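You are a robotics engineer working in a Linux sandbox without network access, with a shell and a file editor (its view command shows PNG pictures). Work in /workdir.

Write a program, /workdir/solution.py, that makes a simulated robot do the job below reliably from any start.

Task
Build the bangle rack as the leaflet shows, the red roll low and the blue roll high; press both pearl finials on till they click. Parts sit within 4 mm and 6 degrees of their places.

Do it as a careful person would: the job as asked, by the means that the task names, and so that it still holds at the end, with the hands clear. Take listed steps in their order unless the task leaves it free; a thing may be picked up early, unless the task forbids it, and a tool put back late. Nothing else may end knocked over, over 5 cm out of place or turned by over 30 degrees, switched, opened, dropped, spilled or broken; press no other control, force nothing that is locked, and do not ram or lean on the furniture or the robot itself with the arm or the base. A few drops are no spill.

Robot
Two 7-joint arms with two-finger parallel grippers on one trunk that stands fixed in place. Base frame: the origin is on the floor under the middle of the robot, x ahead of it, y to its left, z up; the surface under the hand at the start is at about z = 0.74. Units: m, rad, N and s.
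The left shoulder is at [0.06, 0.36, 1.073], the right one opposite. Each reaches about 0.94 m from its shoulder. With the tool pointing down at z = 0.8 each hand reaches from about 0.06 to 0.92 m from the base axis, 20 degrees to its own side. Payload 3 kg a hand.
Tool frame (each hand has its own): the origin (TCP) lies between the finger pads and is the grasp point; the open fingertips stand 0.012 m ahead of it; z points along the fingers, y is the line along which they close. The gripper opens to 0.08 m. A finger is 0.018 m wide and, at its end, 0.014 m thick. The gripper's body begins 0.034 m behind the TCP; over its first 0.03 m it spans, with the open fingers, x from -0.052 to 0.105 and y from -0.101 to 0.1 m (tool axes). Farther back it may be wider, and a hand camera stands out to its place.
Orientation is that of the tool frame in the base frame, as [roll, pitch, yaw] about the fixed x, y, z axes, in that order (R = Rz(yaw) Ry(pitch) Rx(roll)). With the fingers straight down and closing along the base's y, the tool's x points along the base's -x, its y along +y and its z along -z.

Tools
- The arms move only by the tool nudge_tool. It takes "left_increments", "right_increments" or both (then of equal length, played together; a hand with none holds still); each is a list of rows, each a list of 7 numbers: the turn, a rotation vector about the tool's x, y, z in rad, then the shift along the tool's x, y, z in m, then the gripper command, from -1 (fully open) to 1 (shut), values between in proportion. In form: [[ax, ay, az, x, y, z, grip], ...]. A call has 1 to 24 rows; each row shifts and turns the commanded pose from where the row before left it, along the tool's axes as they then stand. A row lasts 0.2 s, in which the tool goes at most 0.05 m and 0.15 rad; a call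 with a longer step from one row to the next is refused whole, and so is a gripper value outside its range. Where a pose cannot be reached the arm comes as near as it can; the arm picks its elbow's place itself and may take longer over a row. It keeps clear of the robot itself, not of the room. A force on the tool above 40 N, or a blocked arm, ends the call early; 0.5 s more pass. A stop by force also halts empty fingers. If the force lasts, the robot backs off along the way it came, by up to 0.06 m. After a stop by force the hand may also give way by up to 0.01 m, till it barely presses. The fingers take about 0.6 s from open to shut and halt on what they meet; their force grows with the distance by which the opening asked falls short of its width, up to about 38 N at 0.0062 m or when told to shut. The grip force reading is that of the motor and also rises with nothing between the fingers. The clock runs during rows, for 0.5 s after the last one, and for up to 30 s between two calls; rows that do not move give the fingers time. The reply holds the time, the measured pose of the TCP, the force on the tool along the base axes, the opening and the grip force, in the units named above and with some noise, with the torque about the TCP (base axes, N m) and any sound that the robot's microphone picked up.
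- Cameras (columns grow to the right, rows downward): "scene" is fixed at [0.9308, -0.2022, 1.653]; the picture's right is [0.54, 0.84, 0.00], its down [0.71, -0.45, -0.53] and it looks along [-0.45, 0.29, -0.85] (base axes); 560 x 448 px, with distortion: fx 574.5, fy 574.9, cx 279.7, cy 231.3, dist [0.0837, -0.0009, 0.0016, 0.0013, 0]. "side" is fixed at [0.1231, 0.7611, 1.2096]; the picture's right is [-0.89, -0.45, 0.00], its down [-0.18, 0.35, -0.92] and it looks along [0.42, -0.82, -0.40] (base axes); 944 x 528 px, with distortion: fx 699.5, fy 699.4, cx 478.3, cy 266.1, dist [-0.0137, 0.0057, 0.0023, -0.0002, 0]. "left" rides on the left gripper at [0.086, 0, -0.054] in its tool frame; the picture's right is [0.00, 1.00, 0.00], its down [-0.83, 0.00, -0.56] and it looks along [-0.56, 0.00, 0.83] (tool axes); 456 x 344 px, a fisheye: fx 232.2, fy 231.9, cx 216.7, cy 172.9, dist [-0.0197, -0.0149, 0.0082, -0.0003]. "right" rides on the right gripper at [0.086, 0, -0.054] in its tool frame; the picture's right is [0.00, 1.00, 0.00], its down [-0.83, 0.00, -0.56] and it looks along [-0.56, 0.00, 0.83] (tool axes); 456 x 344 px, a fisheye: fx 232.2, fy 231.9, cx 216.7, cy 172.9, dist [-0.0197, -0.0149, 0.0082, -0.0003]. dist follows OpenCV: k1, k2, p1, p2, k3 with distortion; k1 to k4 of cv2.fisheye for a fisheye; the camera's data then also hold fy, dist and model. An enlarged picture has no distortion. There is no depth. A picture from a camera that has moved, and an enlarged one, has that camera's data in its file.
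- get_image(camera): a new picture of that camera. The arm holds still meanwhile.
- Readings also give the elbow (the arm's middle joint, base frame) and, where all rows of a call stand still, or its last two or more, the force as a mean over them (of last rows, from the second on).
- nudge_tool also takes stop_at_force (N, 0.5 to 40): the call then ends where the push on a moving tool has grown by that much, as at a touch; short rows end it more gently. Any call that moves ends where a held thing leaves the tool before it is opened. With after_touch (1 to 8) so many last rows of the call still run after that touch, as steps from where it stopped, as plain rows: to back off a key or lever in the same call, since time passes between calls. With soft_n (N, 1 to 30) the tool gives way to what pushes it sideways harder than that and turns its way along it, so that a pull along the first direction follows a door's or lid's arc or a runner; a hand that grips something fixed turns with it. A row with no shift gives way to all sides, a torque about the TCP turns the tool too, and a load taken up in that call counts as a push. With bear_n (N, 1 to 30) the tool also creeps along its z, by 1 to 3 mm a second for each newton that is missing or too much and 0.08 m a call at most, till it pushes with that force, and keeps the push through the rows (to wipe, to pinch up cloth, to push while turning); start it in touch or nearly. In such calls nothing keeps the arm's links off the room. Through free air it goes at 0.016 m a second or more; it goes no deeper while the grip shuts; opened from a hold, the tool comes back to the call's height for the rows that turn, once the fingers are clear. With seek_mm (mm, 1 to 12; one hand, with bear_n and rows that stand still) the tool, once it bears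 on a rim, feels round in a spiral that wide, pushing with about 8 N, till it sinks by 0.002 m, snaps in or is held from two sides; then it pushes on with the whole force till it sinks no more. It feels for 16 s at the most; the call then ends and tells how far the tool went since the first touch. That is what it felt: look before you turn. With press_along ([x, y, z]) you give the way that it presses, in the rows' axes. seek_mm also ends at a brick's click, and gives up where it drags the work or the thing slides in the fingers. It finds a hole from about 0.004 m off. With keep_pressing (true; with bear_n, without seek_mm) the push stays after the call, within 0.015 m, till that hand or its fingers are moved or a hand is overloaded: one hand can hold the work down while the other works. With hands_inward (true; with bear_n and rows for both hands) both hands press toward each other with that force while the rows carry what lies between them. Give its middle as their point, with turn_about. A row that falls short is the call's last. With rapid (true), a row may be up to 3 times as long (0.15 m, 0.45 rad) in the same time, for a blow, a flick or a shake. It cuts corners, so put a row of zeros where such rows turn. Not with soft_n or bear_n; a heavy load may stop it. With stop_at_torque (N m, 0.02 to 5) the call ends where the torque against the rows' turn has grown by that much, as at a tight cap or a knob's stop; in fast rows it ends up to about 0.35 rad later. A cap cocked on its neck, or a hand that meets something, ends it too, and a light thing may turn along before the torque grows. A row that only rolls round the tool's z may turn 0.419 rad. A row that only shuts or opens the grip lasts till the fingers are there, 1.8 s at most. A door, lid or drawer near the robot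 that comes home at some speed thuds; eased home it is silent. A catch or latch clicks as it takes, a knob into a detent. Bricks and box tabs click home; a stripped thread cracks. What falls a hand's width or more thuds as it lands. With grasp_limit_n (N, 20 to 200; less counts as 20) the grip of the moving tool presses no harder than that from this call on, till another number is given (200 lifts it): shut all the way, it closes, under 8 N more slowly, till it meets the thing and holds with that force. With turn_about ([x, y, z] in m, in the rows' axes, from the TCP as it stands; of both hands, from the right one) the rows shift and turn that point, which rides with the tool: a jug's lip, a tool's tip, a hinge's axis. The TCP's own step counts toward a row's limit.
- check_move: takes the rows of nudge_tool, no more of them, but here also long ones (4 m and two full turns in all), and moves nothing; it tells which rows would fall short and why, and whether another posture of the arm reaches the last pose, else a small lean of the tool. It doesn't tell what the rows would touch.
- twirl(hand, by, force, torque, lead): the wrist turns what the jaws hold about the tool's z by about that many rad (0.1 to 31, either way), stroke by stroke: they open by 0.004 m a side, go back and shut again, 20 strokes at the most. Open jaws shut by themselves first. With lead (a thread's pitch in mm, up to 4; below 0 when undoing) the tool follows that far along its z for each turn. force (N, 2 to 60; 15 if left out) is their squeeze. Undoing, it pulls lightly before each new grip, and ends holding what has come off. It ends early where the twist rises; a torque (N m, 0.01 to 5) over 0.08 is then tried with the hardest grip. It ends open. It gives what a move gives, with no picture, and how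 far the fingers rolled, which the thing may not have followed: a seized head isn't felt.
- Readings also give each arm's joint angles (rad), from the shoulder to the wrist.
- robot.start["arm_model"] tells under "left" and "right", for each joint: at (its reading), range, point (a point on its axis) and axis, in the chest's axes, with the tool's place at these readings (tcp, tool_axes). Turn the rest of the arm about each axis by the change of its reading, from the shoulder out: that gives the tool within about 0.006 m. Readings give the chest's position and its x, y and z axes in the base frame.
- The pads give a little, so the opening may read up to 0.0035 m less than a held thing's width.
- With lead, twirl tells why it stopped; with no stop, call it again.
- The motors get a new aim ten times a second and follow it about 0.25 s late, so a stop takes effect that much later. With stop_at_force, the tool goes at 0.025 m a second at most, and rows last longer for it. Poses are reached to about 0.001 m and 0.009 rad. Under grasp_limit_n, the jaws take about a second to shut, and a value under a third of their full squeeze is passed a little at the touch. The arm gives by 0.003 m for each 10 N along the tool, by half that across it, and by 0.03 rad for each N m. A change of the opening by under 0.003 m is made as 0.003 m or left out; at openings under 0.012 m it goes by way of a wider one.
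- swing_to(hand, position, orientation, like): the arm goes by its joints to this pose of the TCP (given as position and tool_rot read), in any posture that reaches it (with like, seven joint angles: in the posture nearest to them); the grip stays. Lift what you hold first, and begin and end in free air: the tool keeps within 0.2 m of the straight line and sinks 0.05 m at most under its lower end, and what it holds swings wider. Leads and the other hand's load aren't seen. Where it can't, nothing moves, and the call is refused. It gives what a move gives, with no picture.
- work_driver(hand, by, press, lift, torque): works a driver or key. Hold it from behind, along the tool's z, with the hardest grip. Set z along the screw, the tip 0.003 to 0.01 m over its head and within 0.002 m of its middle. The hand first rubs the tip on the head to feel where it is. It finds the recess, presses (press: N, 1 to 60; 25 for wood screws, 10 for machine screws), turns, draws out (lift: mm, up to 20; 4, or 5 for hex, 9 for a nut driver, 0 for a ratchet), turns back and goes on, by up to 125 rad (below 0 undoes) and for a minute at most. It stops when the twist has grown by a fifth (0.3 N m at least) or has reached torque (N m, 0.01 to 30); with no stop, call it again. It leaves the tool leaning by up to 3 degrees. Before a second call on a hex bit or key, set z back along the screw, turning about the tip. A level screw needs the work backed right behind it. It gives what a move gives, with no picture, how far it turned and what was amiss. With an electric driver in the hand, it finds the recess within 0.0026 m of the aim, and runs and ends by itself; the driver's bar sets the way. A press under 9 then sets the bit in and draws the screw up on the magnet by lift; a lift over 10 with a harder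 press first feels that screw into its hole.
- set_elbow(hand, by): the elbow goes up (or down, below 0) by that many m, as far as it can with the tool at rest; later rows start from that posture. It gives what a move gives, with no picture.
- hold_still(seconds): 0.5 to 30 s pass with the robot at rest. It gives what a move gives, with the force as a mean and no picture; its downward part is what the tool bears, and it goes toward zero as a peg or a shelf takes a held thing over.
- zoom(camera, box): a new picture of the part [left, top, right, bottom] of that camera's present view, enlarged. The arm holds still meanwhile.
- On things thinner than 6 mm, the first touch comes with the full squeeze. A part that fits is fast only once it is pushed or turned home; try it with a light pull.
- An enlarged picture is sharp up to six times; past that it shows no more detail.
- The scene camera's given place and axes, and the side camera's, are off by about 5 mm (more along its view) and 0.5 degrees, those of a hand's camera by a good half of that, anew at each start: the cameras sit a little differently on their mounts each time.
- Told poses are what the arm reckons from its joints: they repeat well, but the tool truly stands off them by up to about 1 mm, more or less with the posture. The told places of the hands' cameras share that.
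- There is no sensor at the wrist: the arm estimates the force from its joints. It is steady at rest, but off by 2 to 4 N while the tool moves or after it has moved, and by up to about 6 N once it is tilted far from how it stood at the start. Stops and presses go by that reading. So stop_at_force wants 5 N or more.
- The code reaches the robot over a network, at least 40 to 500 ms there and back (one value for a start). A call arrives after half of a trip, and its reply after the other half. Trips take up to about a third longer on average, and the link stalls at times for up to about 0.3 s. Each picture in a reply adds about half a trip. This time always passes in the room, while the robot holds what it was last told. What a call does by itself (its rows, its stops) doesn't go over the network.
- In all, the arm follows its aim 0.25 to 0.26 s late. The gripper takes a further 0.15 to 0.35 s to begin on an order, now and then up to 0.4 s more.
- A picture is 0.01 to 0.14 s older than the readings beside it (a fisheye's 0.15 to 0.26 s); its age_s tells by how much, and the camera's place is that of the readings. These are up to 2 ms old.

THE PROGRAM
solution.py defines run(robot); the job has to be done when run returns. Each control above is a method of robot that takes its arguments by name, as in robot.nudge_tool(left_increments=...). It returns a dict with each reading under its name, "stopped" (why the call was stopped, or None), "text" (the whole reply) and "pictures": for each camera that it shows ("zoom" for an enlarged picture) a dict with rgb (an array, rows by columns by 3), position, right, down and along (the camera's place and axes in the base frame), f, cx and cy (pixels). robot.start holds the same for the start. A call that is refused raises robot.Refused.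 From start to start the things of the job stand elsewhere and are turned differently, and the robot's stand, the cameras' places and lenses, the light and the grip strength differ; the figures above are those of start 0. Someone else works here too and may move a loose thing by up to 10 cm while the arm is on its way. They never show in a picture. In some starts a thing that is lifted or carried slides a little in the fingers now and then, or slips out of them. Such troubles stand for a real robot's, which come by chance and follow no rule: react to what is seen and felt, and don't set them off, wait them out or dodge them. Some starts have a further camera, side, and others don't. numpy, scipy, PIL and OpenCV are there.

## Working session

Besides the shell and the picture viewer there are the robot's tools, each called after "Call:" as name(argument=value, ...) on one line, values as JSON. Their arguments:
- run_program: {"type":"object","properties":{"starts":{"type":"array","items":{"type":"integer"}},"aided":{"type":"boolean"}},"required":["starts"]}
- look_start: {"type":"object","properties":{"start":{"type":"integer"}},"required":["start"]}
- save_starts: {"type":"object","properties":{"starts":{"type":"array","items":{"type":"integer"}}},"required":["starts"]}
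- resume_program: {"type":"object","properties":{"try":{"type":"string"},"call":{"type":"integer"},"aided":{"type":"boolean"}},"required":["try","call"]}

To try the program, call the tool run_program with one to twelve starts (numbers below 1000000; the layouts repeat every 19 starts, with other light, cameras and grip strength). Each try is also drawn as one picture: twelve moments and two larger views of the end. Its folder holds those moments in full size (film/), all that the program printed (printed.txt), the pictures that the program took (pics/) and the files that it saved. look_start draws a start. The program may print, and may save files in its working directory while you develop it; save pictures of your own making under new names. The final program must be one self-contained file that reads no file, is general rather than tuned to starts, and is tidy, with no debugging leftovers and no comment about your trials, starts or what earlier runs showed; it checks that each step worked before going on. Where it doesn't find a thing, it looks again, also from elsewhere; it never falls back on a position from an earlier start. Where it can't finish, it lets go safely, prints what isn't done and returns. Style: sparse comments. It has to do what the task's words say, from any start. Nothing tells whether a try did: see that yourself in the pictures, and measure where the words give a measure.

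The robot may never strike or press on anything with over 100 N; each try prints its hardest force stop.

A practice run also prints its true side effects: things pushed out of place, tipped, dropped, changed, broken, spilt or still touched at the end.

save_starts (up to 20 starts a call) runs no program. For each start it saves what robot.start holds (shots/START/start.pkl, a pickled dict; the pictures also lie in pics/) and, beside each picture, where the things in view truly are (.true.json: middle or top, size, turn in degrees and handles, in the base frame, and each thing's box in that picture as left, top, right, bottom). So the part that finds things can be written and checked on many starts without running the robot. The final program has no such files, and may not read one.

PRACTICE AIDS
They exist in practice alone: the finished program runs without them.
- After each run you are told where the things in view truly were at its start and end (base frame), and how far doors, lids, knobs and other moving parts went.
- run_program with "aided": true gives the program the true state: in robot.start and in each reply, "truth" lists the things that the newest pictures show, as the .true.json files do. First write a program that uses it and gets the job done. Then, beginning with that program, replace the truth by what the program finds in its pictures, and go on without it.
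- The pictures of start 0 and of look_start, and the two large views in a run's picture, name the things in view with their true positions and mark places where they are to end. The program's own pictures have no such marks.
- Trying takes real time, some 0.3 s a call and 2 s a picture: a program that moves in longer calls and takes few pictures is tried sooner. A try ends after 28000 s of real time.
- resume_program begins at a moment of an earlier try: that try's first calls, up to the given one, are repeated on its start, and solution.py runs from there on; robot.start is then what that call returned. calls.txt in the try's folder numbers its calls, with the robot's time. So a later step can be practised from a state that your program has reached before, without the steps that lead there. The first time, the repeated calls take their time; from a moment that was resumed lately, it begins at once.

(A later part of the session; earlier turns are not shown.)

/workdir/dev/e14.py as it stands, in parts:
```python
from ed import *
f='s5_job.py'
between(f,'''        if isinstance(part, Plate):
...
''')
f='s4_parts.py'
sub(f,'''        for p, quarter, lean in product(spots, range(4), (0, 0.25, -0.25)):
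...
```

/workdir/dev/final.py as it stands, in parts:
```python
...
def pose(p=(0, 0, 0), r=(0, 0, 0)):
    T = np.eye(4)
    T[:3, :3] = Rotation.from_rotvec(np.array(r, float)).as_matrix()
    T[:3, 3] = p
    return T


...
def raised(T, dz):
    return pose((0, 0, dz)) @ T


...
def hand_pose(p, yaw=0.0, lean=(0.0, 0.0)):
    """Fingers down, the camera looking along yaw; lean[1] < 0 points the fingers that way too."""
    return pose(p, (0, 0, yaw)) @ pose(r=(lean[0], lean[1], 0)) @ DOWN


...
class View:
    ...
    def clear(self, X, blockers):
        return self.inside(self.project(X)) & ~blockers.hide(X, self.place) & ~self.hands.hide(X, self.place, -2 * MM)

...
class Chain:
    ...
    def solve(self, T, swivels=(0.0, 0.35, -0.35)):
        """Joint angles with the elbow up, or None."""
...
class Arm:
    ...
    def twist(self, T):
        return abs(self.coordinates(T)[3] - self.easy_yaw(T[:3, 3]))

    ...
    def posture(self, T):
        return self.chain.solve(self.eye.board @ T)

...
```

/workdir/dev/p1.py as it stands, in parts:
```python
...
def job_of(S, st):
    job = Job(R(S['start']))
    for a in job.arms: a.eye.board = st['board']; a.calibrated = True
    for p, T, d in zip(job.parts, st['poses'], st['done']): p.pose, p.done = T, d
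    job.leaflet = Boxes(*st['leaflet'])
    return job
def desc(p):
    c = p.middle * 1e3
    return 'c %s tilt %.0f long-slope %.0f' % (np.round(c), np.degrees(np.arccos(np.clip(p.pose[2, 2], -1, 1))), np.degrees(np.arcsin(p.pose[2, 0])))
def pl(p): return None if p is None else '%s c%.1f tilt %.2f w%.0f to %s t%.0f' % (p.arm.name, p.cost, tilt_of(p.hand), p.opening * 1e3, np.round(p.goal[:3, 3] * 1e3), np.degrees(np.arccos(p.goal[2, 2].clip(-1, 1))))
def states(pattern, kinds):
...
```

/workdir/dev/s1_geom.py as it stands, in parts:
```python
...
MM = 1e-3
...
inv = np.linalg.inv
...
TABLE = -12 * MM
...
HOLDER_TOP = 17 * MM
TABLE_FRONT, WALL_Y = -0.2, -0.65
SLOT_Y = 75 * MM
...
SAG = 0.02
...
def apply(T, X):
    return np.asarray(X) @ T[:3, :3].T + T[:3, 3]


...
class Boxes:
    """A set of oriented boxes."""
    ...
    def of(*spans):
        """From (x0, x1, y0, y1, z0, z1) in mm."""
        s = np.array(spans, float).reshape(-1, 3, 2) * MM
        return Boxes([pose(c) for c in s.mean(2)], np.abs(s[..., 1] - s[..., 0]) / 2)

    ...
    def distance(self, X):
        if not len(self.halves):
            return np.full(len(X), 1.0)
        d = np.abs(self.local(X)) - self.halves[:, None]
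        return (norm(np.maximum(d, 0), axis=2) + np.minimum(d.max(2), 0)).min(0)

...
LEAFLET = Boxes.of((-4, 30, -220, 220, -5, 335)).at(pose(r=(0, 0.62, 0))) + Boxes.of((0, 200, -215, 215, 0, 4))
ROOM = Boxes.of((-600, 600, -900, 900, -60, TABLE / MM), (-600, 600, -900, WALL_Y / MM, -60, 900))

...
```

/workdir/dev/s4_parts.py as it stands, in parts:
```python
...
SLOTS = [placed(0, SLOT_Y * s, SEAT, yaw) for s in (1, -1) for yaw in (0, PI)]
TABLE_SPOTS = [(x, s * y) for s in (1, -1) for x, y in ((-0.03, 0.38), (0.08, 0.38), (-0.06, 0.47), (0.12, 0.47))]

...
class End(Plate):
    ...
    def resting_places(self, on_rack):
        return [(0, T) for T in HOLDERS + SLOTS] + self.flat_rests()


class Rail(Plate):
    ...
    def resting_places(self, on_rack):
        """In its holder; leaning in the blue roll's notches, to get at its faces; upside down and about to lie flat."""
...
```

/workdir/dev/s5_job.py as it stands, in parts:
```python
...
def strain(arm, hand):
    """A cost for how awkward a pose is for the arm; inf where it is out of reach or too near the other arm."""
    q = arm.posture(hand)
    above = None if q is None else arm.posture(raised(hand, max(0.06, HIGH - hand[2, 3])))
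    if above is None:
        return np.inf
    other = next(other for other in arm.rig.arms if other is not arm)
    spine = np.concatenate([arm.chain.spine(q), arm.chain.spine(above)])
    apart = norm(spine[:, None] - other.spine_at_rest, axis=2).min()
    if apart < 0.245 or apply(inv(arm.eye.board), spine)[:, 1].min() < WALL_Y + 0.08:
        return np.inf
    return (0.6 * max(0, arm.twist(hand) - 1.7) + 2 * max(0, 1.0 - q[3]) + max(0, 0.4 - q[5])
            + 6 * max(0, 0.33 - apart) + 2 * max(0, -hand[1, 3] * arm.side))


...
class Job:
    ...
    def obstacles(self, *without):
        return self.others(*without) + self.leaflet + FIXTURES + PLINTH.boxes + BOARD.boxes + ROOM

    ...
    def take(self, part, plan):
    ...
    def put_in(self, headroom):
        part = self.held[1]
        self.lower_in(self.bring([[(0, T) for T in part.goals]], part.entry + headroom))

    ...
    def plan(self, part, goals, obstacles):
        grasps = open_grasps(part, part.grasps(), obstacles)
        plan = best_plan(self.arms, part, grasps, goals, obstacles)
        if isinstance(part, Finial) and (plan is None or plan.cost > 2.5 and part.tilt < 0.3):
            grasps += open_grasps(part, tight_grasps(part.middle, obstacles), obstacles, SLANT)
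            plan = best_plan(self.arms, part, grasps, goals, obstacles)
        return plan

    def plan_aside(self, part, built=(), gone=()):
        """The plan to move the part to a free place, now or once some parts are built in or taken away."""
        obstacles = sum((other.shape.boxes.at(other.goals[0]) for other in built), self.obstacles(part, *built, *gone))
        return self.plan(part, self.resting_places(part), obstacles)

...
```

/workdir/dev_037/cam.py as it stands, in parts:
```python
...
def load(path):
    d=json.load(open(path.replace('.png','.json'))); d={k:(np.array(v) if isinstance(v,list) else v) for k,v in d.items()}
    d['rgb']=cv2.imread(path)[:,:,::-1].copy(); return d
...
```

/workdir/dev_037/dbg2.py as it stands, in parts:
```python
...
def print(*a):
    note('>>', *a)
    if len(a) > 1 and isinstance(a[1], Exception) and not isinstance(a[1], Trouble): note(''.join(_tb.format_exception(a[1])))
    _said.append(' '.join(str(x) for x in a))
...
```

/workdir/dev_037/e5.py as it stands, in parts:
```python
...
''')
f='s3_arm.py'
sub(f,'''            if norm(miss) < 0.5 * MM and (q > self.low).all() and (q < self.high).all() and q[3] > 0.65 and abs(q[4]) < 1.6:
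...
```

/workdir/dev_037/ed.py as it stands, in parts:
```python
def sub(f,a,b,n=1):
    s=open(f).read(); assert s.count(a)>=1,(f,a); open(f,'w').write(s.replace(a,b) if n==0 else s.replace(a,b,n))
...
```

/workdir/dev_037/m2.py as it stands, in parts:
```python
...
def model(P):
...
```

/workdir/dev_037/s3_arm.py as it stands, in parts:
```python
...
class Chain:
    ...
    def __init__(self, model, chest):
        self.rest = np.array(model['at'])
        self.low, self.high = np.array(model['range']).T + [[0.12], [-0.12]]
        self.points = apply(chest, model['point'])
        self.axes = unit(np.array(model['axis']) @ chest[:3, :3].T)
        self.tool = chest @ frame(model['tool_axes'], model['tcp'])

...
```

View /workdir/dev/v.png

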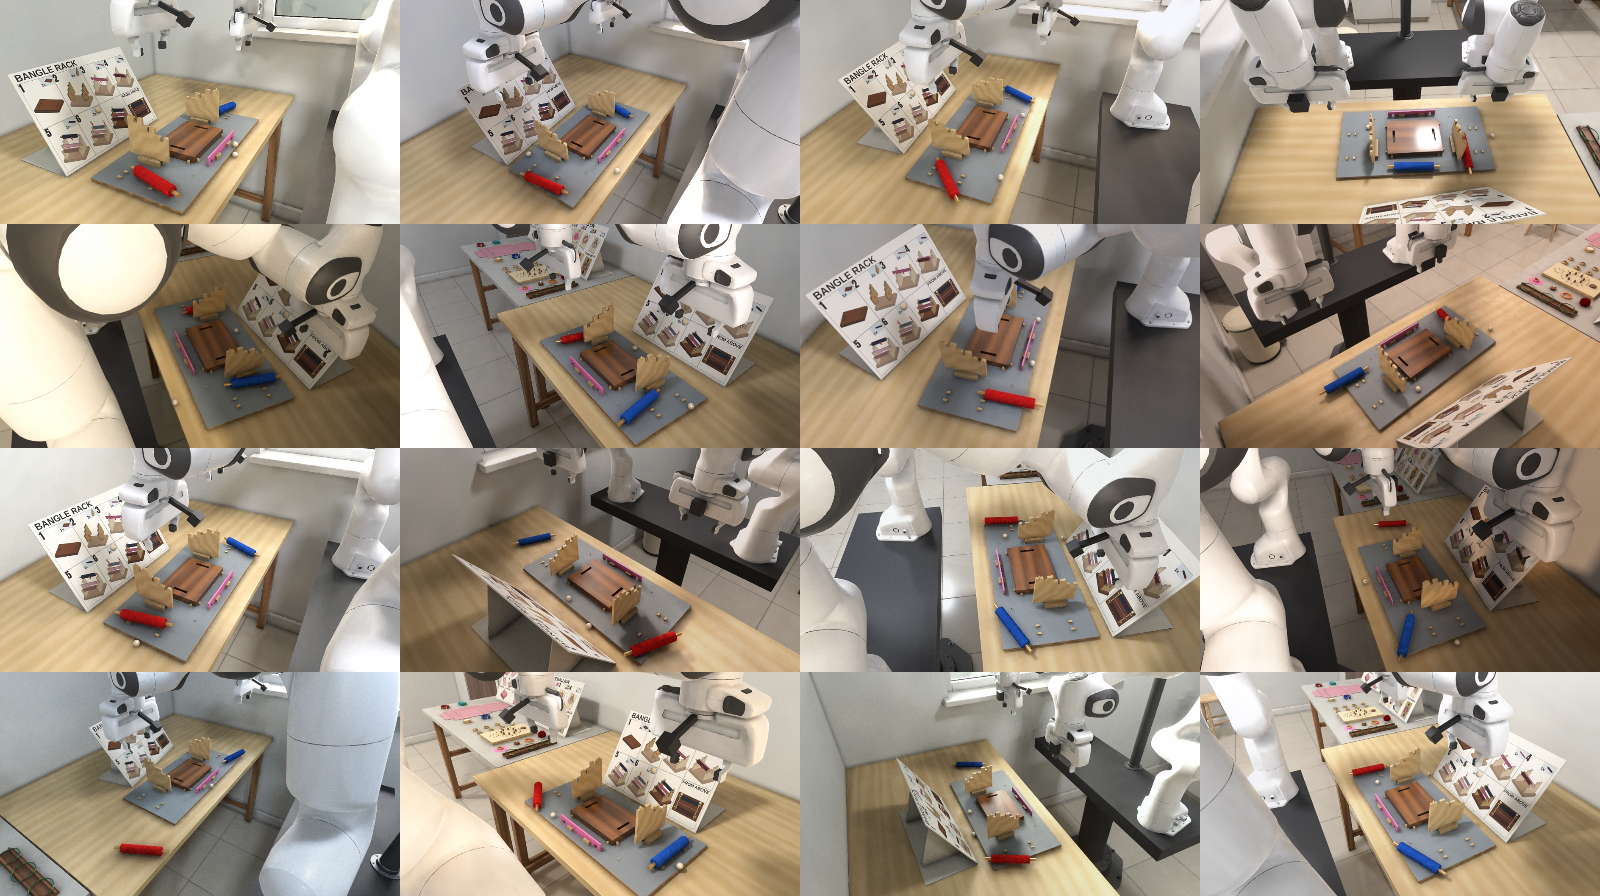

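```bash
cd /workdir/dev; sed -n 135,200p s1_geom.py; cat ed.py; awk '/^#3[0-9][0-9] |^   #3[0-9][0-9]|^>>/' ../runs/045_start2004/notes.txt | cut -c1-220 | head -50; sed -n 327,346p ../runs/045_start2004/calls.txt | tr '\n' ';'
```

```text
    def local(self, X):
        return (X[None] - self.frames[:, None, :3, 3]) @ self.frames[:, :3, :3]

    def distance(self, X):
        if not len(self.halves):
            return np.full(len(X), 1.0)
        d = np.abs(self.local(X)) - self.halves[:, None]
        return (norm(np.maximum(d, 0), axis=2) + np.minimum(d.max(2), 0)).min(0)

    def hide(self, X, eye, shrink=0.6 * MM):
        if not len(self.halves):
            return np.zeros(len(X), bool)
        a = self.local(X)
        d = self.local(eye[None]) - a
        d[np.abs(d) < 1e-9] = 1e-9
        h = self.halves[:, None] - shrink
        t0, t1 = (-h - a) / d, (h - a) / d
        enter, leave = np.minimum(t0, t1).max(2), np.maximum(t0, t1).min(2)
        return ((enter < leave) & (leave > 0) & (enter < 1)).any(0)

    def gaps(self, other, most):
        """For each of these boxes, how far it is at least from the other set (by separating axes)."""
        gaps = np.full(len(self.halves), most)
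        t = other.local(self.frames[:, :3, 3])
        to_middles = norm(np.maximum(np.abs(t) - other.halves[:, None], 0), axis=2)
        m, n = np.nonzero(to_middles < norm(self.halves, axis=1) + most)
        t, a, b = t[m, n], other.halves[m], self.halves[n]
        R = other.frames[m, :3, :3].transpose(0, 2, 1) @ self.frames[n, :3, :3]
        A = np.abs(R)
        gap = np.maximum((np.abs(t) - a - (A * b[:, None]).sum(2)).max(1),
                         (np.abs((R * t[..., None]).sum(1)) - b - (A * a[..., None]).sum(1)).max(1))
        for i, i1, i2 in ((0, 1, 2), (1, 2, 0), (2, 0, 1)):
            for j, j1, j2 in ((0, 1, 2), (1, 2, 0), (2, 0, 1)):
                apart = (np.abs(t[:, i2] * R[:, i1, j] - t[:, i1] * R[:, i2, j]) - a[:, i1] * A[:, i2, j]
                         - a[:, i2] * A[:, i1, j] - b[:, j1] * A[:, i, j2] - b[:, j2] * A[:, i, j1])
                length = np.sqrt(np.maximum(1 - R[:, i, j] ** 2, 1e-9))
                gap = np.where(length > 0.05, np.maximum(gap, apart / length), gap)
        np.minimum.at(gaps, n, gap)
        return gaps

    def corners(self):
        signs = np.array(list(product((-1, 1), repeat=3)))
        return (signs * self.halves[:, None]) @ self.frames[:, :3, :3].transpose(0, 2, 1) + self.frames[:, None, :3, 3]

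    def skin(self, count=300):
        """Points spread evenly over the surface, and their normals."""
        random = np.random.default_rng(0)
        areas = (self.halves.prod(1, keepdims=True) / self.halves).ravel()
        box, axis = np.divmod(random.choice(len(areas), 12 * count, p=areas / areas.sum()), 3)
        out = np.eye(3)[axis] * random.choice([-1, 1], (len(box), 1))
        local = np.where(out == 0, random.uniform(-1, 1, out.shape), out) * self.halves[box]
        points, normals = [np.einsum('nij,nj->ni', self.frames[box, :3, :3], v) for v in (local, out)]
        points += self.frames[box, :3, 3]
        keep = np.flatnonzero(self.distance(points + 0.2 * MM * normals) > 0.1 * MM)[:count]
        return points[keep], normals[keep]

    def lowest(self, poses):
        up = np.einsum('...i,bij->...bj', poses[..., 2, :], self.frames)
        return (up[..., 3] - (np.abs(up[..., :3]) * self.halves).sum(-1)).min(-1)

    def clearance(self, poses, other, most=0.02):
        """The gap to the other set with these boxes at each of the poses."""
        flat = np.reshape(poses, (-1, 1, 4, 4))
        out = [np.zeros(0)]
        for i in range(0, len(flat), 200):
def sub(f,a,b,n=1):
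    s=open(f).read(); assert s.count(a)>=1,(f,a); open(f,'w').write(s.replace(a,b) if n==0 else s.replace(a,b,n))
def between(f,a,b,new):
    s=open(f).read(); i=s.index(a); j=s.index(b,i) if b else len(s); open(f,'w').write(s[:i]+new+s[j:])
>> trouble: FORCED DROP tie rail f0.47 at [-66. -12. 164.]
#300 t499 confirm tie rail L61 sh 0.94 est [ 45.8 -10.6 136.5] err [-0.2  1.4  0.5] yaw 90.0 tilt 21
#302 t503 touch False tool [ 47.4   1.6 138.5] F [ 1.3 -0.2  2.8]
#306 t507 check_hold tie rail L62 sh 0.26 est [ 46.  -10.6 166.3] err [1.  1.4 0.3] yaw 90.0 tilt 20 tool [ 46.9   1.3 168.4] F [ 0.2 -0.4  1. ] w 0.0037 grip [-11.8  -0.1  16.3]
>> trouble: FORCED DROP tie rail f0.51 at [  0.  12. 171.]
#310 t513 recover 
#314 follow_board L63 sh 0.90 moved [-0. -0.  0.] [0. 0. 0.]
#321 t528 spot True tie rail L65 sh 0.90 est [ -1.8  -7.3 119.3] err [ 0.2 -1.3  0.3] yaw 85.0 tilt 90 cpu3.7
#327 t540 study True tie rail L67 sh 0.85 est [ -2.   -6.9 120.5] err [ 0.  -0.9  1.5] yaw 85.0 tilt 90 off 39.1
#327 take tie rail right c8.03 hand [ -2.   -6.9 127.    4.6   0.    0.4] w0.044 to [ 40. -12.] t20
#332 t548 confirm tie rail L68 sh 0.97 est [ -1.7  -6.9 119.7] err [ 0.3 -0.9  0.7] yaw 85.0 tilt 90
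#338 t563 touch False tool [ -2.2  -6.2 125.9] F [-1.2  1.3  0.2]
   #344 nudge_tool ['stopped in row 1 (right hand): the force on the tool passed its limit at 46 N (the readings are from after the stop); the commanded pose is now the measured one']
>> trouble: the right hand was stopped: stopped in row 1 (right hand): the force on the tool passed its limit at 46 N (the readings are from after the stop); the commanded pose is now the measured one
#345 t581 recover 
#349 follow_board L69 sh 0.16 moved [-0. -0.  0.] [0. 0. 0.]
#355 t599 study False tie rail L71 sh 0.24 est [ 54.3 -97.  137. ] err [ 48.3 -98.  110. ] yaw -44.0 tilt 91 off 167.5 cpu5.8
#361 t613 spot False tie rail L73 sh 0.34  cpu5.5
#365 t626 spot True tie rail L74 sh 0.80 est [ 6.5  0.7 27.5] err [ 0.5 -0.3  0.5] yaw -44.0 tilt 91 cpu5.0
#374 t647 study True tie rail L76 sh 0.83 est [ 6.5  0.9 28.1] err [ 0.5 -0.1  1.1] yaw -44.0 tilt 91 off 117.5
#374 t647 sweep False tie rail L76 sh 0.83 est [ 6.5  0.9 28.1] err [ 0.5 -0.1  1.1] yaw -44.0 tilt 91
#374 t647 in_the_way ['left end']
#377 t652 study False left end L77 sh 0.40 est [ 4.8 75.1 75.1] err [-66.2  17.1  41.1] yaw 170.0 tilt 90 off 0.8 cpu2.5
#384 t666 spot True left end L79 sh 0.52 est [71.4 56.8 33.4] err [ 0.4 -1.2 -0.6] yaw 170.0 tilt 90 cpu4.5
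#392 t681 study True left end L81 sh 1.00 est [71.  57.4 34.4] err [-0.  -0.6  0.4] yaw 170.0 tilt 90 off 147.5
#392 take left end left c3.33 hand [112.9   3.9  36.   -1.5  -0.    0. ] w0.072 to [ 40. 150.] t0
#399 t695 confirm left end L82 sh 0.95 est [71.1 57.2 33.5] err [ 0.1 -0.8 -0.5] yaw 170.0 tilt 90
>> trouble: the left end does not go into its place
>> trouble: the left end does not go into its place
>> trouble: the right hand does not reach its aim
>> trouble: the right hand does not reach its aim
>> trouble: the left end does not go into its place
>> trouble: the right hand was stopped: stopped in row 6 (right hand): the force on the tool passed its limit at 40 N (the readings are from after the stop); the commanded pose is now the measured one
>> trouble: the right hand was stopped: stopped in row 2 (right hand): the force on the tool passed its limit at 40 N (the readings are from after the stop); the commanded pose is now the measured one
>> stopped: gave up after 6 tries
>> stopped: the right hand was stopped: stopped in row 2 (right hand): the force on the tool passed its limit at 51 N (the readings are from after the stop); the commanded pose is now the measured one
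>> stopped: the right hand was stopped: stopped in row 2 (right hand): the force on the tool passed its limit at 40 N (the readings are from after the stop); the commanded pose is now the measured one
>> not done: left end, tie rail, red roll, blue roll, finial, finial
327 540.8 s zoom;328 544.0 s swing_to;329 545.3 s nudge_tool;330 546.8 s nudge_tool;331 548.0 s hold_still;332 548.1 s zoom;333 549.2 s nudge_tool;334 554.7 s nudge_tool;335 557.9 s nudge_tool;336 559.9 s nudge_tool;337 561.4 s nudge_tool;338 563.0 s nudge_tool;339 564.8 s nudge_tool;340 567.1 s nudge_tool;341 572.6 s nudge_tool;342 577.5 s nudge_tool;343 578.7 s hold_still;344 579.8 s nudge_tool;345 581.1 s nudge_tool;346 582.4 s nudge_tool;
```

```bash
cd /workdir/dev; cat > p8.py <<'E'
from p1 import *
S=pickle.load(open('/workdir/runs/045_start2004/states.pkl','rb'))
st=[s for s in S['states'] if s['n']==327][0]
job=job_of(S,st); arm=job.arms[1]
T=hand_pose((-0.002,-0.0069,0.127),4.6,(0,0.4))
for up in (0,0.03,0.123):
    q=arm.posture(raised(T,up)); print(q, arm.twist(T), arm.chain.solve(arm.eye.board@raised(T,up),(0.0,)))
print(arm.chain.low, arm.chain.high)
print(pl(job.plan_aside(job.rail)))
E
python3 p8.py; cd ../runs; grep -h ' take ' 03[0-9]_*/notes.txt 02*/notes.txt 2>/dev/null | wc -l
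```

```text
[0.68563839 0.40391108 0.         2.12159986 0.72803969 0.4205473  1.72633119] 3.110047513843481 [0.68563839 0.40391108 0.         2.12159986 0.72803969 0.4205473  1.72633119]
[0.67609988 0.34118248 0.         2.13190851 0.65855015 0.464558   1.79496143] 3.110047513843481 [0.67609988 0.34118248 0.         2.13190851 0.65855015 0.464558   1.79496143]
[ 0.98984397  0.18794051 -0.35        2.10157426  0.58883696  0.66162168  1.90347646] 3.110047513843481 None
[-2.74234 -1.60788 -2.74234  0.22472 -2.74234 -0.45596 -3.52774] [2.74234 1.60788 2.74234 2.91687 2.74234 3.00414 1.95694]
right c6.0 tilt 0.40 w44 to [ 40. -12. 123.] t20
930
```

```bash
cd /workdir/dev; cat > p9.py <<'E'
from p1 import *
import re
S=pickle.load(open('/workdir/runs/045_start2004/states.pkl','rb'))
job=job_of(S,S['states'][0])
out=[]
for f in sorted(glob.glob('/workdir/runs/0[234]*/notes.txt')):
    for l in open(f):
        m=re.match(r'#\d+ take (.*) (left|right) c(\S+) hand \[(.*?)\]',l)
        if m:
            c=np.array(m[4].split(),float); arm=job.arms[m[2]=='right']
            T=hand_pose(c[:3]*1e-3,c[3],c[4:]); q=arm.posture(T)
            if q is None: continue
            out.append((abs(q[6]+0.785),f.split('/')[3],l.strip()[:100]))
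out.sort(reverse=True)
print(len(out), [sum(o[0]>t for o in out) for t in (1.7,1.9,2.1,2.3,2.5)])
for o in out[:25]: print('%.2f'%o[0],*o[1:])
E
python3 p9.py
```

```text
1145 [np.int64(228), np.int64(166), np.int64(14), np.int64(6), np.int64(1)]
2.51 045_start2004 #327 take tie rail right c8.03 hand [ -2.   -6.9 127.    4.6   0.    0.4] w0.044 to [ 40. -12.] t20
2.47 045_start2023 #303 take tie rail right c8.01 hand [ -1.9   8.3 125.9  -1.6   0.    0.4] w0.044 to [ 40. -12.] t20
2.39 021_start5 #258 take tie rail right c6.02 hand [-24.8  -0.4 106.   -1.6   0.    0.4] w0.044 to [ 40. -12.] t20
2.30 028_start1103 #386 take finial left c4.51 hand [-176.8   84.7    5.6   -3.7    0.    -0.2] w0.034 to [-95. 225.] t
2.30 027_start1027 #348 take finial left c4.20 hand [-177.3   84.3    6.3   -3.7    0.    -0.2] w0.034 to [ 20. 235.] t
2.30 027_start1027 #365 take finial left c5.69 hand [-177.2   84.1    6.6   -3.7    0.    -0.2] w0.034 to [ 20. 235.] t
2.29 045_start2021 #394 take tie rail left c7.94 hand [ -0.6  -6.3 126.1   1.6  -0.    0.4] w0.044 to [40. 12.] t20
2.26 045_start2008 #391 take tie rail left c10.05 hand [-12.3   5.6 126.    1.6  -0.    0.4] w0.044 to [40. 12.] t20
2.22 023_start15 #129 take left end left c4.45 hand [ 76.1 233.4  25.9   1.6   0.2   0.2] w0.072 to [ 0. 75.] t0
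2.21 030_start2003 #259 take red roll left c1.21 hand [-121.5  429.2    2.7   -2.7    0.    -0. ] w0.050 to [-42.   0.]
2.21 027_start1015 #254 take red roll left c1.18 hand [-120.8  429.4    2.3   -2.7    0.     0. ] w0.050 to [-42.   0.]
2.21 035_start2003 #227 take red roll left c1.17 hand [-121.   429.3    2.7   -2.7    0.     0. ] w0.050 to [-42.   0.]
2.21 025_start8 #231 take red roll left c1.27 hand [-120.7  429.3    2.8   -2.7    0.     0. ] w0.050 to [-42.   0.]
2.19 026_start1006 #95 take finial left c11.61 hand [159.5 154.2   7.7  -2.9   0.2  -0.1] w0.024 to [ 50. 390.] t120
2.10 024_start4 #660 take finial left c0.90 hand [-112.3  219.8   14.5   -2.9    0.    -0.2] w0.034 to [60. 75.] t0
2.10 024_start4 #720 take finial left c0.90 hand [-113.3  219.3   14.5   -2.9    0.    -0.2] w0.034 to [60. 75.] t0
2.10 024_start4 #749 take finial left c0.90 hand [-113.6  218.9   14.5   -2.9    0.    -0.2] w0.034 to [60. 75.] t0
2.10 038_start2018 #324 take finial left c0.90 hand [-112.5  218.7   14.5   -2.9    0.    -0.2] w0.034 to [60. 75.] t0
2.08 043_start2012 #397 take right end right c0.83 hand [  13.1 -155.1  104.2    3.1   -0.1   -0.2] w0.030 to [  0. -75
2.08 021_start12 #395 take right end right c10.71 hand [ -86.8 -356.1    2.8    2.6   -0.    -0.3] w0.072 to [ -39. -
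2.07 023_start3 #212 take left end left c0.76 hand [ 12.5 151.  104.6  -3.1  -0.   -0.2] w0.030 to [ 0. 75.] t0
2.07 024_start18 #165 take left end left c0.95 hand [ 12.9 149.3 102.7  -3.1   0.   -0.2] w0.030 to [ 0. 75.] t0
2.04 024_start4 #143 take right end right c0.79 hand [  12.8 -150.4  104.     3.2    0.    -0.2] w0.030 to [  0. -75
2.04 042_start2009 #154 take right end right c0.97 hand [  12.6 -150.2  104.1    3.2   -0.    -0.2] w0.030 to [  0. -75
2.00 024_start14 #262 take red roll left c1.02 hand [-101.7  199.4   14.5   -3.1    0.     0. ] w0.050 to [-42.   0.]
```

```bash
cd /workdir/runs; for s in 2008 40013 2021 2011; do echo == $s; grep -E '>>|FORCED|take |sweep T|ELBOW' 045_start$s/notes.txt | cut -c1-130 | tail -n +4 | grep -v 'was stopped'; done
```

```text
== 2008
>> trouble: FORCED DROP tie rail f0.38 at [-88.  13. 164.]
#232 take tie rail right c16.16 hand [-125.4   -0.6   28.8    1.6    0.4    0. ] w0.040 to [ -30. -380.] t163
#264 take tie rail right c9.17 hand [ -98.1 -324.9    4.1    2.4    0.     0.4] w0.044 to [40. 12.] t20
#298 take tie rail right c0.62 hand [ 45.8  -0.6 137.6   1.6   0.5   0. ] w0.020 to [0. 0.] t0
>> trouble: FORCED DROP tie rail f0.38 at [  9. -10. 187.]
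#331 take tie rail left c7.14 hand [-28.   12.4 118.3  -1.8  -0.    0.5] w0.044 to [40. 12.] t20
#360 take tie rail left c0.62 hand [ 45.7  24.8 138.8  -1.6  -0.3   0. ] w0.020 to [0. 0.] t0
>> trouble: FORCED DROP tie rail f0.53 at [ -0.  11. 164.]
#391 take tie rail left c10.05 hand [-12.3   5.6 126.    1.6  -0.    0.4] w0.044 to [40. 12.] t20
#422 take tie rail right c0.63 hand [ 46.1   0.5 137.9   1.6   0.5  -0. ] w0.020 to [0. 0.] t0
>> trouble: FORCED DROP tie rail f0.48 at [  0. -12. 187.]
#456 take tie rail left c12.75 hand [-23.2  20.3 117.6  -1.6  -0.6  -0. ] w0.020 to [ 80. 380.] t163
#490 take tie rail left c11.26 hand [ 89.3 378.4   2.   -1.6  -0.    0. ] w0.044 to [ 87. 368.] t90
#521 take tie rail left c11.15 hand [ 80.6 379.5   1.8   0.5   0.   -0. ] w0.044 to [127. 458.] t90
#554 take tie rail left c11.36 hand [120.8 469.8   1.5   0.5   0.   -0. ] w0.044 to [-23. 368.] t90
#587 take tie rail left c11.34 hand [-30.5 379.3   4.2   0.5   0.    0.4] w0.044 to [-53. 458.] t90
#620 take tie rail left c12.56 hand [-59.9 468.5   3.9   0.5   0.    0.4] w0.044 to [40. 12.] t20
#650 take tie rail left c0.63 hand [ 45.7  23.7 138.4  -1.6  -0.4   0. ] w0.020 to [0. 0.] t0
>> trouble: FORCED DROP tie rail f0.44 at [ -0.  12. 177.]
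#681 take tie rail right c11.61 hand [-10.7   7.1 130.2   1.6  -0.   -0. ] w0.044 to [ -44. -380.] t90
#713 take tie rail right c11.34 hand [ -30.7 -379.7    1.1    1.6    0.    -0. ] w0.044 to [ 106. -470.] t90
#744 take tie rail right c11.46 hand [ 120.5 -470.3    1.2    1.6    0.    -0. ] w0.044 to [  73. -368.] t90
#777 take tie rail right c11.53 hand [ -60.8 -470.2    1.2    1.6    0.    -0. ] w0.044 to [  73. -368.] t90
#810 take tie rail right c13.12 hand [  79.9 -378.8    0.9    0.5   -0.    -0. ] w0.044 to [  73. -368.] t90
#843 take tie rail right c13.17 hand [  80.6 -379.2    0.9    0.5   -0.     0. ] w0.044 to [ 113. -458.] t90
#876 take tie rail right c13.38 hand [ 119.9 -469.9    1.5    0.5    0.     0. ] w0.044 to [ -67. -458.] t90
#909 take tie rail right c13.47 hand [ -60.  -469.3    2.     0.5    0.     0. ] w0.044 to [ -30. -366.] t90
>> trouble: the tie rail does not get into its place
#945 take tie rail right c15.30 hand [ -29.1 -380.4    1.4    0.    -0.     0. ] w0.044 to [ -30. -366.] t90
#978 take tie rail right c15.40 hand [ -29.  -380.1    0.8    0.    -0.     0. ] w0.044 to [  80. -366.] t90
#1011 take tie rail right c15.19 hand [  80.1 -379.7    1.1    0.    -0.     0. ] w0.044 to [ 120. -456.] t90
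#1043 take tie rail right c15.37 hand [ 120.5 -470.     1.1   -0.     0.     0. ] w0.044 to [ -60. -456.] t90
#1074 take tie rail right c16.64 hand [  27.1 -470.     4.3    0.     0.     0.4] w0.044 to [40. 12.] t20
#1108 take tie rail right c0.63 hand [ 46.1  -0.3 137.4   1.6   0.5  -0. ] w0.020 to [0. 0.] t0
>> trouble: FORCED DROP tie rail f0.50 at [ -0. -12. 186.]
#1138 take tie rail left c13.60 hand [-21.2   3.2 121.   -1.9  -0.    0.1] w0.044 to [ 87. 368.] t90
#1172 take tie rail left c13.15 hand [ 81.  379.7   1.9   0.5   0.   -0. ] w0.044 to [127. 458.] t90
#1205 take tie rail left c13.36 hand [119.6 469.4   2.    0.5   0.   -0. ] w0.044 to [-23. 368.] t90
#1238 take tie rail left c13.34 hand [-29.7 379.4   4.    0.5   0.    0.4] w0.044 to [-53. 458.] t90
#1271 take tie rail left c15.28 hand [-61.2 469.9   4.    0.5   0.    0.4] w0.044 to [-53. 458.] t90
#1304 take tie rail left c15.39 hand [-60.5 469.    3.7   0.5   0.    0.4] w0.044 to [-23. 368.] t90
#1337 take tie rail left c15.30 hand [-30.8 380.3   1.7   0.5   0.   -0. ] w0.044 to [ 87. 368.] t90
#1370 take tie rail left c15.15 hand [ 79.6 379.    1.8   0.5   0.   -0. ] w0.044 to [127. 458.] t90
>> trouble: the tie rail does not get into its place
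#406 take tie rail left c16.55 hand [120.1 469.4   4.3   0.5   0.    0.4] w0.044 to [40. 12.] t20
#436 take tie rail right c0.60 hand [ 46.2   0.2 138.4   1.6   0.4  -0. ] w0.020 to [0. 0.] t0
>> not done: red roll, blue roll, finial, finial
== 40013
>> trouble: FORCED DROP tie rail f0.46 at [-66. -12. 162.]
#226 take tie rail right c0.75 hand [-110.1  -11.6   16.6    1.6   -0.     0. ] w0.020 to [0. 0.] t0
>> trouble: FORCED DROP tie rail f0.33 at [-88. -13. 162.]
#261 take tie rail right c0.75 hand [-110.7  -11.9   16.8    1.6   -0.     0. ] w0.020 to [0. 0.] t0
>> trouble: FORCED DROP tie rail f0.33 at [-88. -12. 163.]
#295 take tie rail right c16.06 hand [-127.1   -1.    24.1    1.6    0.3    0. ] w0.040 to [  80. -380.] t163
#328 take tie rail right c12.78 hand [ -41.2 -387.8   11.1    0.     0.    -0. ] w0.020 to [  80. -380.] t163
#363 take tie rail right c11.28 hand [  81.  -370.6    1.7    0.    -0.     0. ] w0.044 to [  80. -366.] t90
#394 take tie rail right c11.27 hand [  80.7 -380.3    1.8    0.     0.     0. ] w0.044 to [ 120. -456.] t90
#425 take tie rail right c11.44 hand [ 120.5 -469.8    4.6   -0.     0.     0.4] w0.044 to [ -60. -456.] t90
>> stopped: gave up after 6 tries
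>> not done: tie rail, red roll, blue roll, finial, finial
== 2021
>> trouble: FORCED DROP tie rail f0.30 at [-110.  -13.  163.]
#226 take tie rail right c0.70 hand [-109.9  -11.5   16.5    1.6   -0.     0. ] w0.020 to [0. 0.] t0
>> trouble: FORCED DROP tie rail f0.54 at [-44. -12. 163.]
#264 take tie rail right c16.20 hand [-125.3    1.    28.6    1.6    0.4    0. ] w0.040 to [ -30. -380.] t163
#307 take tie rail right c13.69 hand [-118.9 -373.2    6.4    0.     0.1    0.4] w0.044 to [ -30. -366.] t90
>> trouble: the fingers met something on the way to the tie rail
#331 take tie rail right c6.41 hand [ -31.3 -371.6    3.6   -0.    -0.     0.4] w0.044 to [ 40. -12.] t20
#361 take tie rail left c0.61 hand [ 46.5  -0.  137.8  -1.6  -0.4  -0. ] w0.020 to [0. 0.] t0
>> trouble: FORCED DROP tie rail f0.54 at [ -0.  13. 164.]
#394 take tie rail left c7.94 hand [ -0.6  -6.3 126.1   1.6  -0.    0.4] w0.044 to [40. 12.] t20
#425 take tie rail left c0.62 hand [ 46.6  25.1 137.2  -1.6  -0.5   0. ] w0.020 to [0. 0.] t0
>> trouble: FORCED DROP tie rail f0.37 at [  9.  15. 176.]
#456 take tie rail right c10.09 hand [  2.2   7.8 125.4   1.6  -0.   -0.2] w0.044 to [40. 12.] t20
#486 take tie rail left c0.62 hand [ 46.2  23.3 137.6  -1.6  -0.5  -0. ] w0.020 to [0. 0.] t0
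>> trouble: FORCED DROP tie rail f0.50 at [ -0.  13. 175.]
#519 take tie rail right c11.79 hand [  4.7   6.1 130.2   1.6  -0.    0. ] w0.044 to [  87. -368.] t90
#551 take tie rail right c11.29 hand [  81.4 -379.2    1.3   -0.5   -0.    -0. ] w0.044 to [ 127. -458.] t90
#584 take tie rail right c11.44 hand [ 120.8 -470.5    3.6   -0.5   -0.     0.4] w0.044 to [ -53. -458.] t90
>> stopped: gave up after 6 tries
>> not done: tie rail, red roll, blue roll, finial, finial
== 2011
>> trouble: FORCED DROP tie rail f0.48 at [-66. -12. 164.]
#221 take tie rail right c0.64 hand [-110.8  -12.    16.8    1.6    0.     0. ] w0.020 to [0. 0.] t0
>> trouble: FORCED DROP tie rail f0.41 at [-89. -10. 164.]
#258 take tie rail right c15.45 hand [-100.4   -0.2   25.3    1.6   -0.5   -0. ] w0.030 to [  80. -380.] t163
#294 take tie rail right c7.42 hand [  88.1 -387.7    3.9    3.9   -0.     0.4] w0.044 to [ 40. -12.] t20
#328 take tie rail right c0.65 hand [ 47.6 -24.1 137.1   1.6   0.7  -0. ] w0.020 to [0. 0.] t0
>> trouble: FORCED DROP tie rail f0.39 at [ 14. -15. 188.]
#359 take tie rail right c12.81 hand [  8.7 -26.5 140.4   1.5   0.3  -0.1] w0.020 to [ -60. -470.] t163
>> stopped: gave up after 6 tries
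>> not done: tie rail, red roll, blue roll, finial, finial
```

```bash
cd /workdir/dev; python3 - <<'E'
from ed import *
sub('s1_geom.py',"TABLE_FRONT, WALL_Y = -0.2, -0.65","TABLE_FRONT = -0.2")
sub('s1_geom.py',"ROOM = Boxes.of((-600, 600, -900, 900, -60, TABLE / MM), (-600, 600, -900, WALL_Y / MM, -60, 900))",
"WALL_AND_SILL = Boxes.of((-900, 600, -900, -650, -60, 900), (-900, 10, -900, -572, 235, 290))\nROOM = Boxes.of((-600, 600, -900, 900, -60, TABLE / MM)) + WALL_AND_SILL")
sub('s5_job.py',"apply(inv(arm.eye.board), spine)[:, 1].min() < WALL_Y + 0.08:","WALL_AND_SILL.distance(apply(inv(arm.eye.board), spine)).min() < 0.08:")
sub('s3_arm.py',"        self.low, self.high = np.array(model['range']).T + [[0.12], [-0.12]]\n","        self.low, self.high = np.array(model['range']).T + np.outer([1, -1], [0.12] * 6 + [0.5])\n")
sub('s5_job.py',"""                continue
            self.take(part, plan)
            self.put_in(SAG)""","""                continue
            part.rests.clear()
            self.take(part, plan)
            self.put_in(SAG)""")
E
cat p4.py; nproc
```

```text
from p1 import *
from multiprocessing import Pool
def one(a):
    run,k,spot=a
    S = pickle.load(open(f'/workdir/runs/{run}/states.pkl', 'rb')); st = [s for s in S['states'] if s['k']==2][0]
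    out=[]
    for face in (1,-1):
        row=''
        for yaw in YAWS[::2]:
            job = job_of(S, st); p = job.parts[k]
            for o in job.parts[3:]: o.pose=None
            if k<2: job.rail.pose=None; job.parts[0].pose=job.parts[0].goals[0] if k else None; job.parts[1].pose=job.parts[1].homes[0]; job.parts[1].done=False; p.done=False
            T=placed(*spot,TABLE+p.thickness/2,yaw*np.sign(spot[1]))@pose(r=(0, PI / 2, 0)) @ placed(0, 0, 0, face * PI / 2) @ pose(-p.shape.points.mean(0))
            p.pose=T
            goals=[(c,G) for c,G in job.resting_places(p) if G[2,2]>0.9]
            q=job.plan(p,goals,job.obstacles(p))
            row+='   -  ' if q is None else '%s%4.1f '%(q.arm.name[0],q.cost)
        out.append('%s %s k%d %s f%2d %s'%(run[-5:],np.round(st['board'][:2,3],2),k,spot,face,row))
    return '\n'.join(out)
with Pool(2) as P:
    for o in P.imap(one,[(r,int(sys.argv[1]),s) for r in ('044_start2008','044_start2021','044_start2009') for s in ((-0.03,0.38),(0.08,0.38),(-0.03,-0.38),(0.08,-0.38))]): print(o,flush=True)
2
```

```bash
cd /workdir/dev; sed -i 's/for s in ((-0.03,0.38),(0.08,0.38),(-0.03,-0.38),(0.08,-0.38))/for s in TABLE_SPOTS/' p4.py; export OMP_NUM_THREADS=1; time timeout 570 python3 p4.py 2
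```

```text
t2008 [ 0.59 -0.06] k2 (-0.03, 0.38) f 1 l 6.4 l 6.4 l 6.4 l 6.5 l 6.5 l 6.7 l 7.1 l 7.7 l 7.7 l 7.6 l 7.0 l 6.4 
t2008 [ 0.59 -0.06] k2 (-0.03, 0.38) f-1 l 6.4 l 6.4 l 6.4 l 6.5 l 6.5 l 6.7 l 7.1 l 7.7 l 7.7 l 7.6 l 7.0 l 6.4 
t2008 [ 0.59 -0.06] k2 (0.08, 0.38) f 1 l 6.4 l 6.4 l 6.4 l 6.5 l 6.5 l 6.7 l 7.1 l 7.5 l 7.6 l 7.0 l 6.6 l 6.4 
t2008 [ 0.59 -0.06] k2 (0.08, 0.38) f-1 l 6.4 l 6.4 l 6.4 l 6.5 l 6.5 l 6.7 l 7.1 l 7.5 l 7.6 l 7.0 l 6.6 l 6.4 
t2008 [ 0.59 -0.06] k2 (-0.06, 0.47) f 1 l 6.5 l 6.5 l 6.5 l 6.6 l 6.6 l 6.7 l 7.1 l 7.4 l 7.8 l 8.0 l 7.4 l 6.6 
t2008 [ 0.59 -0.06] k2 (-0.06, 0.47) f-1 l 6.5 l 6.5 l 6.5 l 6.6 l 6.6 l 6.7 l 7.1 l 7.4 l 7.8 l 8.0 l 7.4 l 6.6 
t2008 [ 0.59 -0.06] k2 (0.12, 0.47) f 1 l 6.5 l 6.5 l 6.5 l 6.6 l 6.6 l 6.7 l 7.1 l 7.3 l 7.6 l 7.4 l 6.8 l 6.5 
t2008 [ 0.59 -0.06] k2 (0.12, 0.47) f-1 l 6.5 l 6.5 l 6.5 l 6.6 l 6.6 l 6.7 l 7.1 l 7.3 l 7.6 l 7.4 l 6.8 l 6.5 
t2008 [ 0.59 -0.06] k2 (-0.03, -0.38) f 1 r 8.5    -  r 8.5 r 8.6 r 8.7 r 8.7    -     -     -     -  r 9.5    -  
t2008 [ 0.59 -0.06] k2 (-0.03, -0.38) f-1 r 8.5    -  r 8.5 r 8.6 r 8.7 r 8.7    -     -     -     -  r 9.5    -  
t2008 [ 0.59 -0.06] k2 (0.08, -0.38) f 1 r 8.5    -  r 8.5 r 8.8 r 8.7 r 8.7 r 9.0    -     -     -  r 9.3    -  
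t2008 [ 0.59 -0.06] k2 (0.08, -0.38) f-1 r 8.5    -  r 8.5 r 8.8 r 8.7 r 8.7 r 9.0    -     -     -  r 9.3    -  
t2008 [ 0.59 -0.06] k2 (-0.06, -0.47) f 1 r 8.6 r 8.6 r 8.6 r10.3    -     -     -     -     -     -     -     -  
t2008 [ 0.59 -0.06] k2 (-0.06, -0.47) f-1 r 8.6 r 8.6 r 8.6 r10.3    -     -     -     -     -     -     -     -  
t2008 [ 0.59 -0.06] k2 (0.12, -0.47) f 1 r 8.6 r 8.6    -     -     -     -     -     -     -     -     -  r 8.6 
t2008 [ 0.59 -0.06] k2 (0.12, -0.47) f-1 r 8.6 r 8.6    -     -     -     -     -     -     -     -     -  r 8.6 
t2021 [0.49 0.04] k2 (-0.03, 0.38) f 1 l 6.3 l 6.3 l 6.3 l 6.4 l 6.4 l 6.5 l 6.9 l 7.1    -     -     -     -  
t2021 [0.49 0.04] k2 (-0.03, 0.38) f-1 l 6.3 l 6.3 l 6.3 l 6.4 l 6.4 l 6.5 l 6.9 l 7.1    -     -     -     -  
t2021 [0.49 0.04] k2 (0.08, 0.38) f 1 l 6.3 l 6.3 l 6.3 l 6.4 l 6.4 l 6.5 l 6.9 l 7.1    -     -  l 7.1 l 6.4 
t2021 [0.49 0.04] k2 (0.08, 0.38) f-1 l 6.3 l 6.3 l 6.3 l 6.4 l 6.4 l 6.5 l 6.9 l 7.1    -     -  l 7.1 l 6.4 
t2021 [0.49 0.04] k2 (-0.06, 0.47) f 1 l 6.4 l 6.4 l 6.4 l 6.5 l 6.5 l 6.6 l 6.8 l 7.1    -     -     -  l 7.2 
t2021 [0.49 0.04] k2 (-0.06, 0.47) f-1 l 6.4 l 6.4 l 6.4 l 6.5 l 6.5 l 6.6 l 6.8 l 7.1    -     -     -  l 7.2 
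t2021 [0.49 0.04] k2 (0.12, 0.47) f 1 l 6.4 l 6.4 l 6.4 l 6.5 l 6.5 l 6.6 l 6.9 l 7.1    -     -  l 7.2 l 6.5 
t2021 [0.49 0.04] k2 (0.12, 0.47) f-1 l 6.4 l 6.4 l 6.4 l 6.5 l 6.5 l 6.6 l 6.9 l 7.1    -     -  l 7.2 l 6.5 
t2021 [0.49 0.04] k2 (-0.03, -0.38) f 1 r 6.3 r 6.4 r 6.4 r 6.5 r 6.5 r 6.7 r 7.1 r 7.7 r 8.1 r 8.1 r 7.3 r 6.4 
t2021 [0.49 0.04] k2 (-0.03, -0.38) f-1 r 6.3 r 6.4 r 6.4 r 6.5 r 6.5 r 6.7 r 7.1 r 7.7 r 8.1 r 8.1 r 7.3 r 6.4 
t2021 [0.49 0.04] k2 (0.08, -0.38) f 1 r 6.3 r 6.4 r 6.4 r 6.4 r 6.5 r 6.7 r 7.1 r 7.6 r 7.7 r 7.6 r 7.1 r 6.4 
t2021 [0.49 0.04] k2 (0.08, -0.38) f-1 r 6.3 r 6.4 r 6.4 r 6.4 r 6.5 r 6.7 r 7.1 r 7.6 r 7.7 r 7.6 r 7.1 r 6.4 
t2021 [0.49 0.04] k2 (-0.06, -0.47) f 1 r 6.4 r 6.5 r 6.5 r 8.2    -     -     -     -     -  r10.4 r 8.3    -  
t2021 [0.49 0.04] k2 (-0.06, -0.47) f-1 r 6.4 r 6.5 r 6.5 r 8.2    -     -     -     -     -  r10.4 r 8.3    -  
t2021 [0.49 0.04] k2 (0.12, -0.47) f 1 r 6.4 r 6.4 r 6.5 r 6.5 r 6.6 r 6.9 r 7.0 r 7.6 r 7.7 r 7.8 r 7.2 r 6.5 
t2021 [0.49 0.04] k2 (0.12, -0.47) f-1 r 6.4 r 6.4 r 6.5 r 6.5 r 6.6 r 6.9 r 7.0 r 7.6 r 7.7 r 7.8 r 7.2 r 6.5 
t2009 [ 0.54 -0.06] k2 (-0.03, 0.38) f 1 l 6.4 l 6.4 l 6.5 l 6.5 l 6.6 l 6.8 l 7.2 l 7.8 l 8.1 l 7.9 l 7.2 l 6.5 
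t2009 [ 0.54 -0.06] k2 (-0.03, 0.38) f-1 l 6.4 l 6.4 l 6.5 l 6.5 l 6.6 l 6.8 l 7.2 l 7.8 l 8.1 l 7.9 l 7.2 l 6.5 
t2009 [ 0.54 -0.06] k2 (0.08, 0.38) f 1 l 6.4 l 6.4 l 6.5 l 6.5 l 6.6 l 6.8 l 7.2 l 7.7 l 7.8 l 7.5 l 6.7 l 6.4 
t2009 [ 0.54 -0.06] k2 (0.08, 0.38) f-1 l 6.4 l 6.4 l 6.5 l 6.5 l 6.6 l 6.8 l 7.2 l 7.7 l 7.8 l 7.5 l 6.7 l 6.4 
t2009 [ 0.54 -0.06] k2 (-0.06, 0.47) f 1 l 6.5 l 6.5 l 6.6 l 6.6 l 6.7 l 6.8 l 7.1 l 7.4 l 8.0 l 8.2 l 7.7    -  
t2009 [ 0.54 -0.06] k2 (-0.06, 0.47) f-1 l 6.5 l 6.5 l 6.6 l 6.6 l 6.7 l 6.8 l 7.1 l 7.4 l 8.0 l 8.2 l 7.7    -  
t2009 [ 0.54 -0.06] k2 (0.12, 0.47) f 1 l 6.5 l 6.5 l 6.6 l 6.6 l 6.7 l 6.8 l 7.2 l 7.4 l 7.8 l 7.8 l 7.0 l 6.6 
t2009 [ 0.54 -0.06] k2 (0.12, 0.47) f-1 l 6.5 l 6.5 l 6.6 l 6.6 l 6.7 l 6.8 l 7.2 l 7.4 l 7.8 l 7.8 l 7.0 l 6.6 
t2009 [ 0.54 -0.06] k2 (-0.03, -0.38) f 1 r 8.3    -  r 8.4 r 8.4 r 8.5 r 8.6    -     -     -     -     -     -  
t2009 [ 0.54 -0.06] k2 (-0.03, -0.38) f-1 r 8.3    -  r 8.4 r 8.4 r 8.5 r 8.6    -     -     -     -     -     -  
t2009 [ 0.54 -0.06] k2 (0.08, -0.38) f 1 r 8.3    -  r 8.4 r 8.4 r 8.5 r 8.6 r 8.8    -     -     -  r 9.2    -  
t2009 [ 0.54 -0.06] k2 (0.08, -0.38) f-1 r 8.3    -  r 8.4 r 8.4 r 8.5 r 8.6 r 8.8    -     -     -  r 9.2    -  
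t2009 [ 0.54 -0.06] k2 (-0.06, -0.47) f 1 r 8.4 r 8.4 r 8.5 r10.2    -     -     -     -     -     -     -     -  
t2009 [ 0.54 -0.06] k2 (-0.06, -0.47) f-1 r 8.4 r 8.4 r 8.5 r10.2    -     -     -     -     -     -     -     -  
t2009 [ 0.54 -0.06] k2 (0.12, -0.47) f 1 r 8.4 r 8.4 r 8.5    -     -     -     -     -     -     -  r 9.3 r 8.5 
t2009 [ 0.54 -0.06] k2 (0.12, -0.47) f-1 r 8.4 r 8.4 r 8.5    -     -     -     -     -     -     -  r 9.3 r 8.5 
real	1m26.084s
user	2m35.935s
sys	0m9.167s
```

```bash
cd /workdir/dev; python3 - <<'E'
from ed import *
sub('s4_parts.py',"TABLE_SPOTS = [(x, s * y) for s in (1, -1) for x, y in ((-0.03, 0.38), (0.08, 0.38), (-0.06, 0.47), (0.12, 0.47))]",
"TABLE_SPOTS = [(x, s * y) for s in (1, -1) for x, y in ((-0.03, 0.38), (0.08, 0.38), (0.12, 0.47))] + [(-0.06, 0.47)]")
E
cat > p10.py <<'E'
from p1 import *
S=pickle.load(open('/workdir/runs/045_start40013/states.pkl','rb'))
print(S['states'][0]['board'][:3,3])
for st in S['states']:
    if st['k']==2 and st['n']>290:
        job=job_of(S,st); p=job.rail
        goals=[(c,G) for c,G in job.resting_places(p) if G[2,2]>0.9]
        print(st['n'],desc(p),np.round(p.pose[:3,2],2),len(goals),pl(job.plan(p,goals,job.obstacles(p))),'|',pl(job.plan_aside(p)))
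print([ (o.name,np.round(o.middle*1e3)) for o in job.parts])
E
python3 p10.py
```

```text
[0.48776675 0.04025255 0.75266816]
295 c [-124.   -1.   12.] tilt 132 long-slope 0 [-0.74 -0.   -0.67] 2 None | right c16.1 tilt 0.34 w40 to [  80. -380.   15.] t163
328 c [ -29. -388.    3.] tilt 180 long-slope -0 [ 0.  0. -1.] 2 None | right c12.8 tilt 0.00 w20 to [  80. -380.   15.] t163
363 c [  81. -371.   -9.] tilt 89 long-slope 0 [ 0.   -1.    0.01] 2 None | right c11.3 tilt 0.01 w44 to [  80. -366.  -10.] t90
394 c [  81. -381.   -9.] tilt 90 long-slope 0 [ 0. -1. -0.] 2 None | right c11.3 tilt 0.00 w44 to [  80. -366.  -10.] t90
425 c [ 121. -470.   -9.] tilt 91 long-slope 0 [-0.   -1.   -0.01] 2 None | right c11.1 tilt 0.01 w44 to [ 120. -456.  -10.] t90
[('left end', array([ 9., 75., 73.])), ('right end', array([  9., -75.,  74.])), ('tie rail', array([ 121., -470.,   -9.])), ('red roll', array([-67., 277.,  14.])), ('blue roll', array([-107., -222.,   12.])), ('finial', array([-63., 186.,   8.])), ('finial', array([166., 153.,  -2.]))]
```

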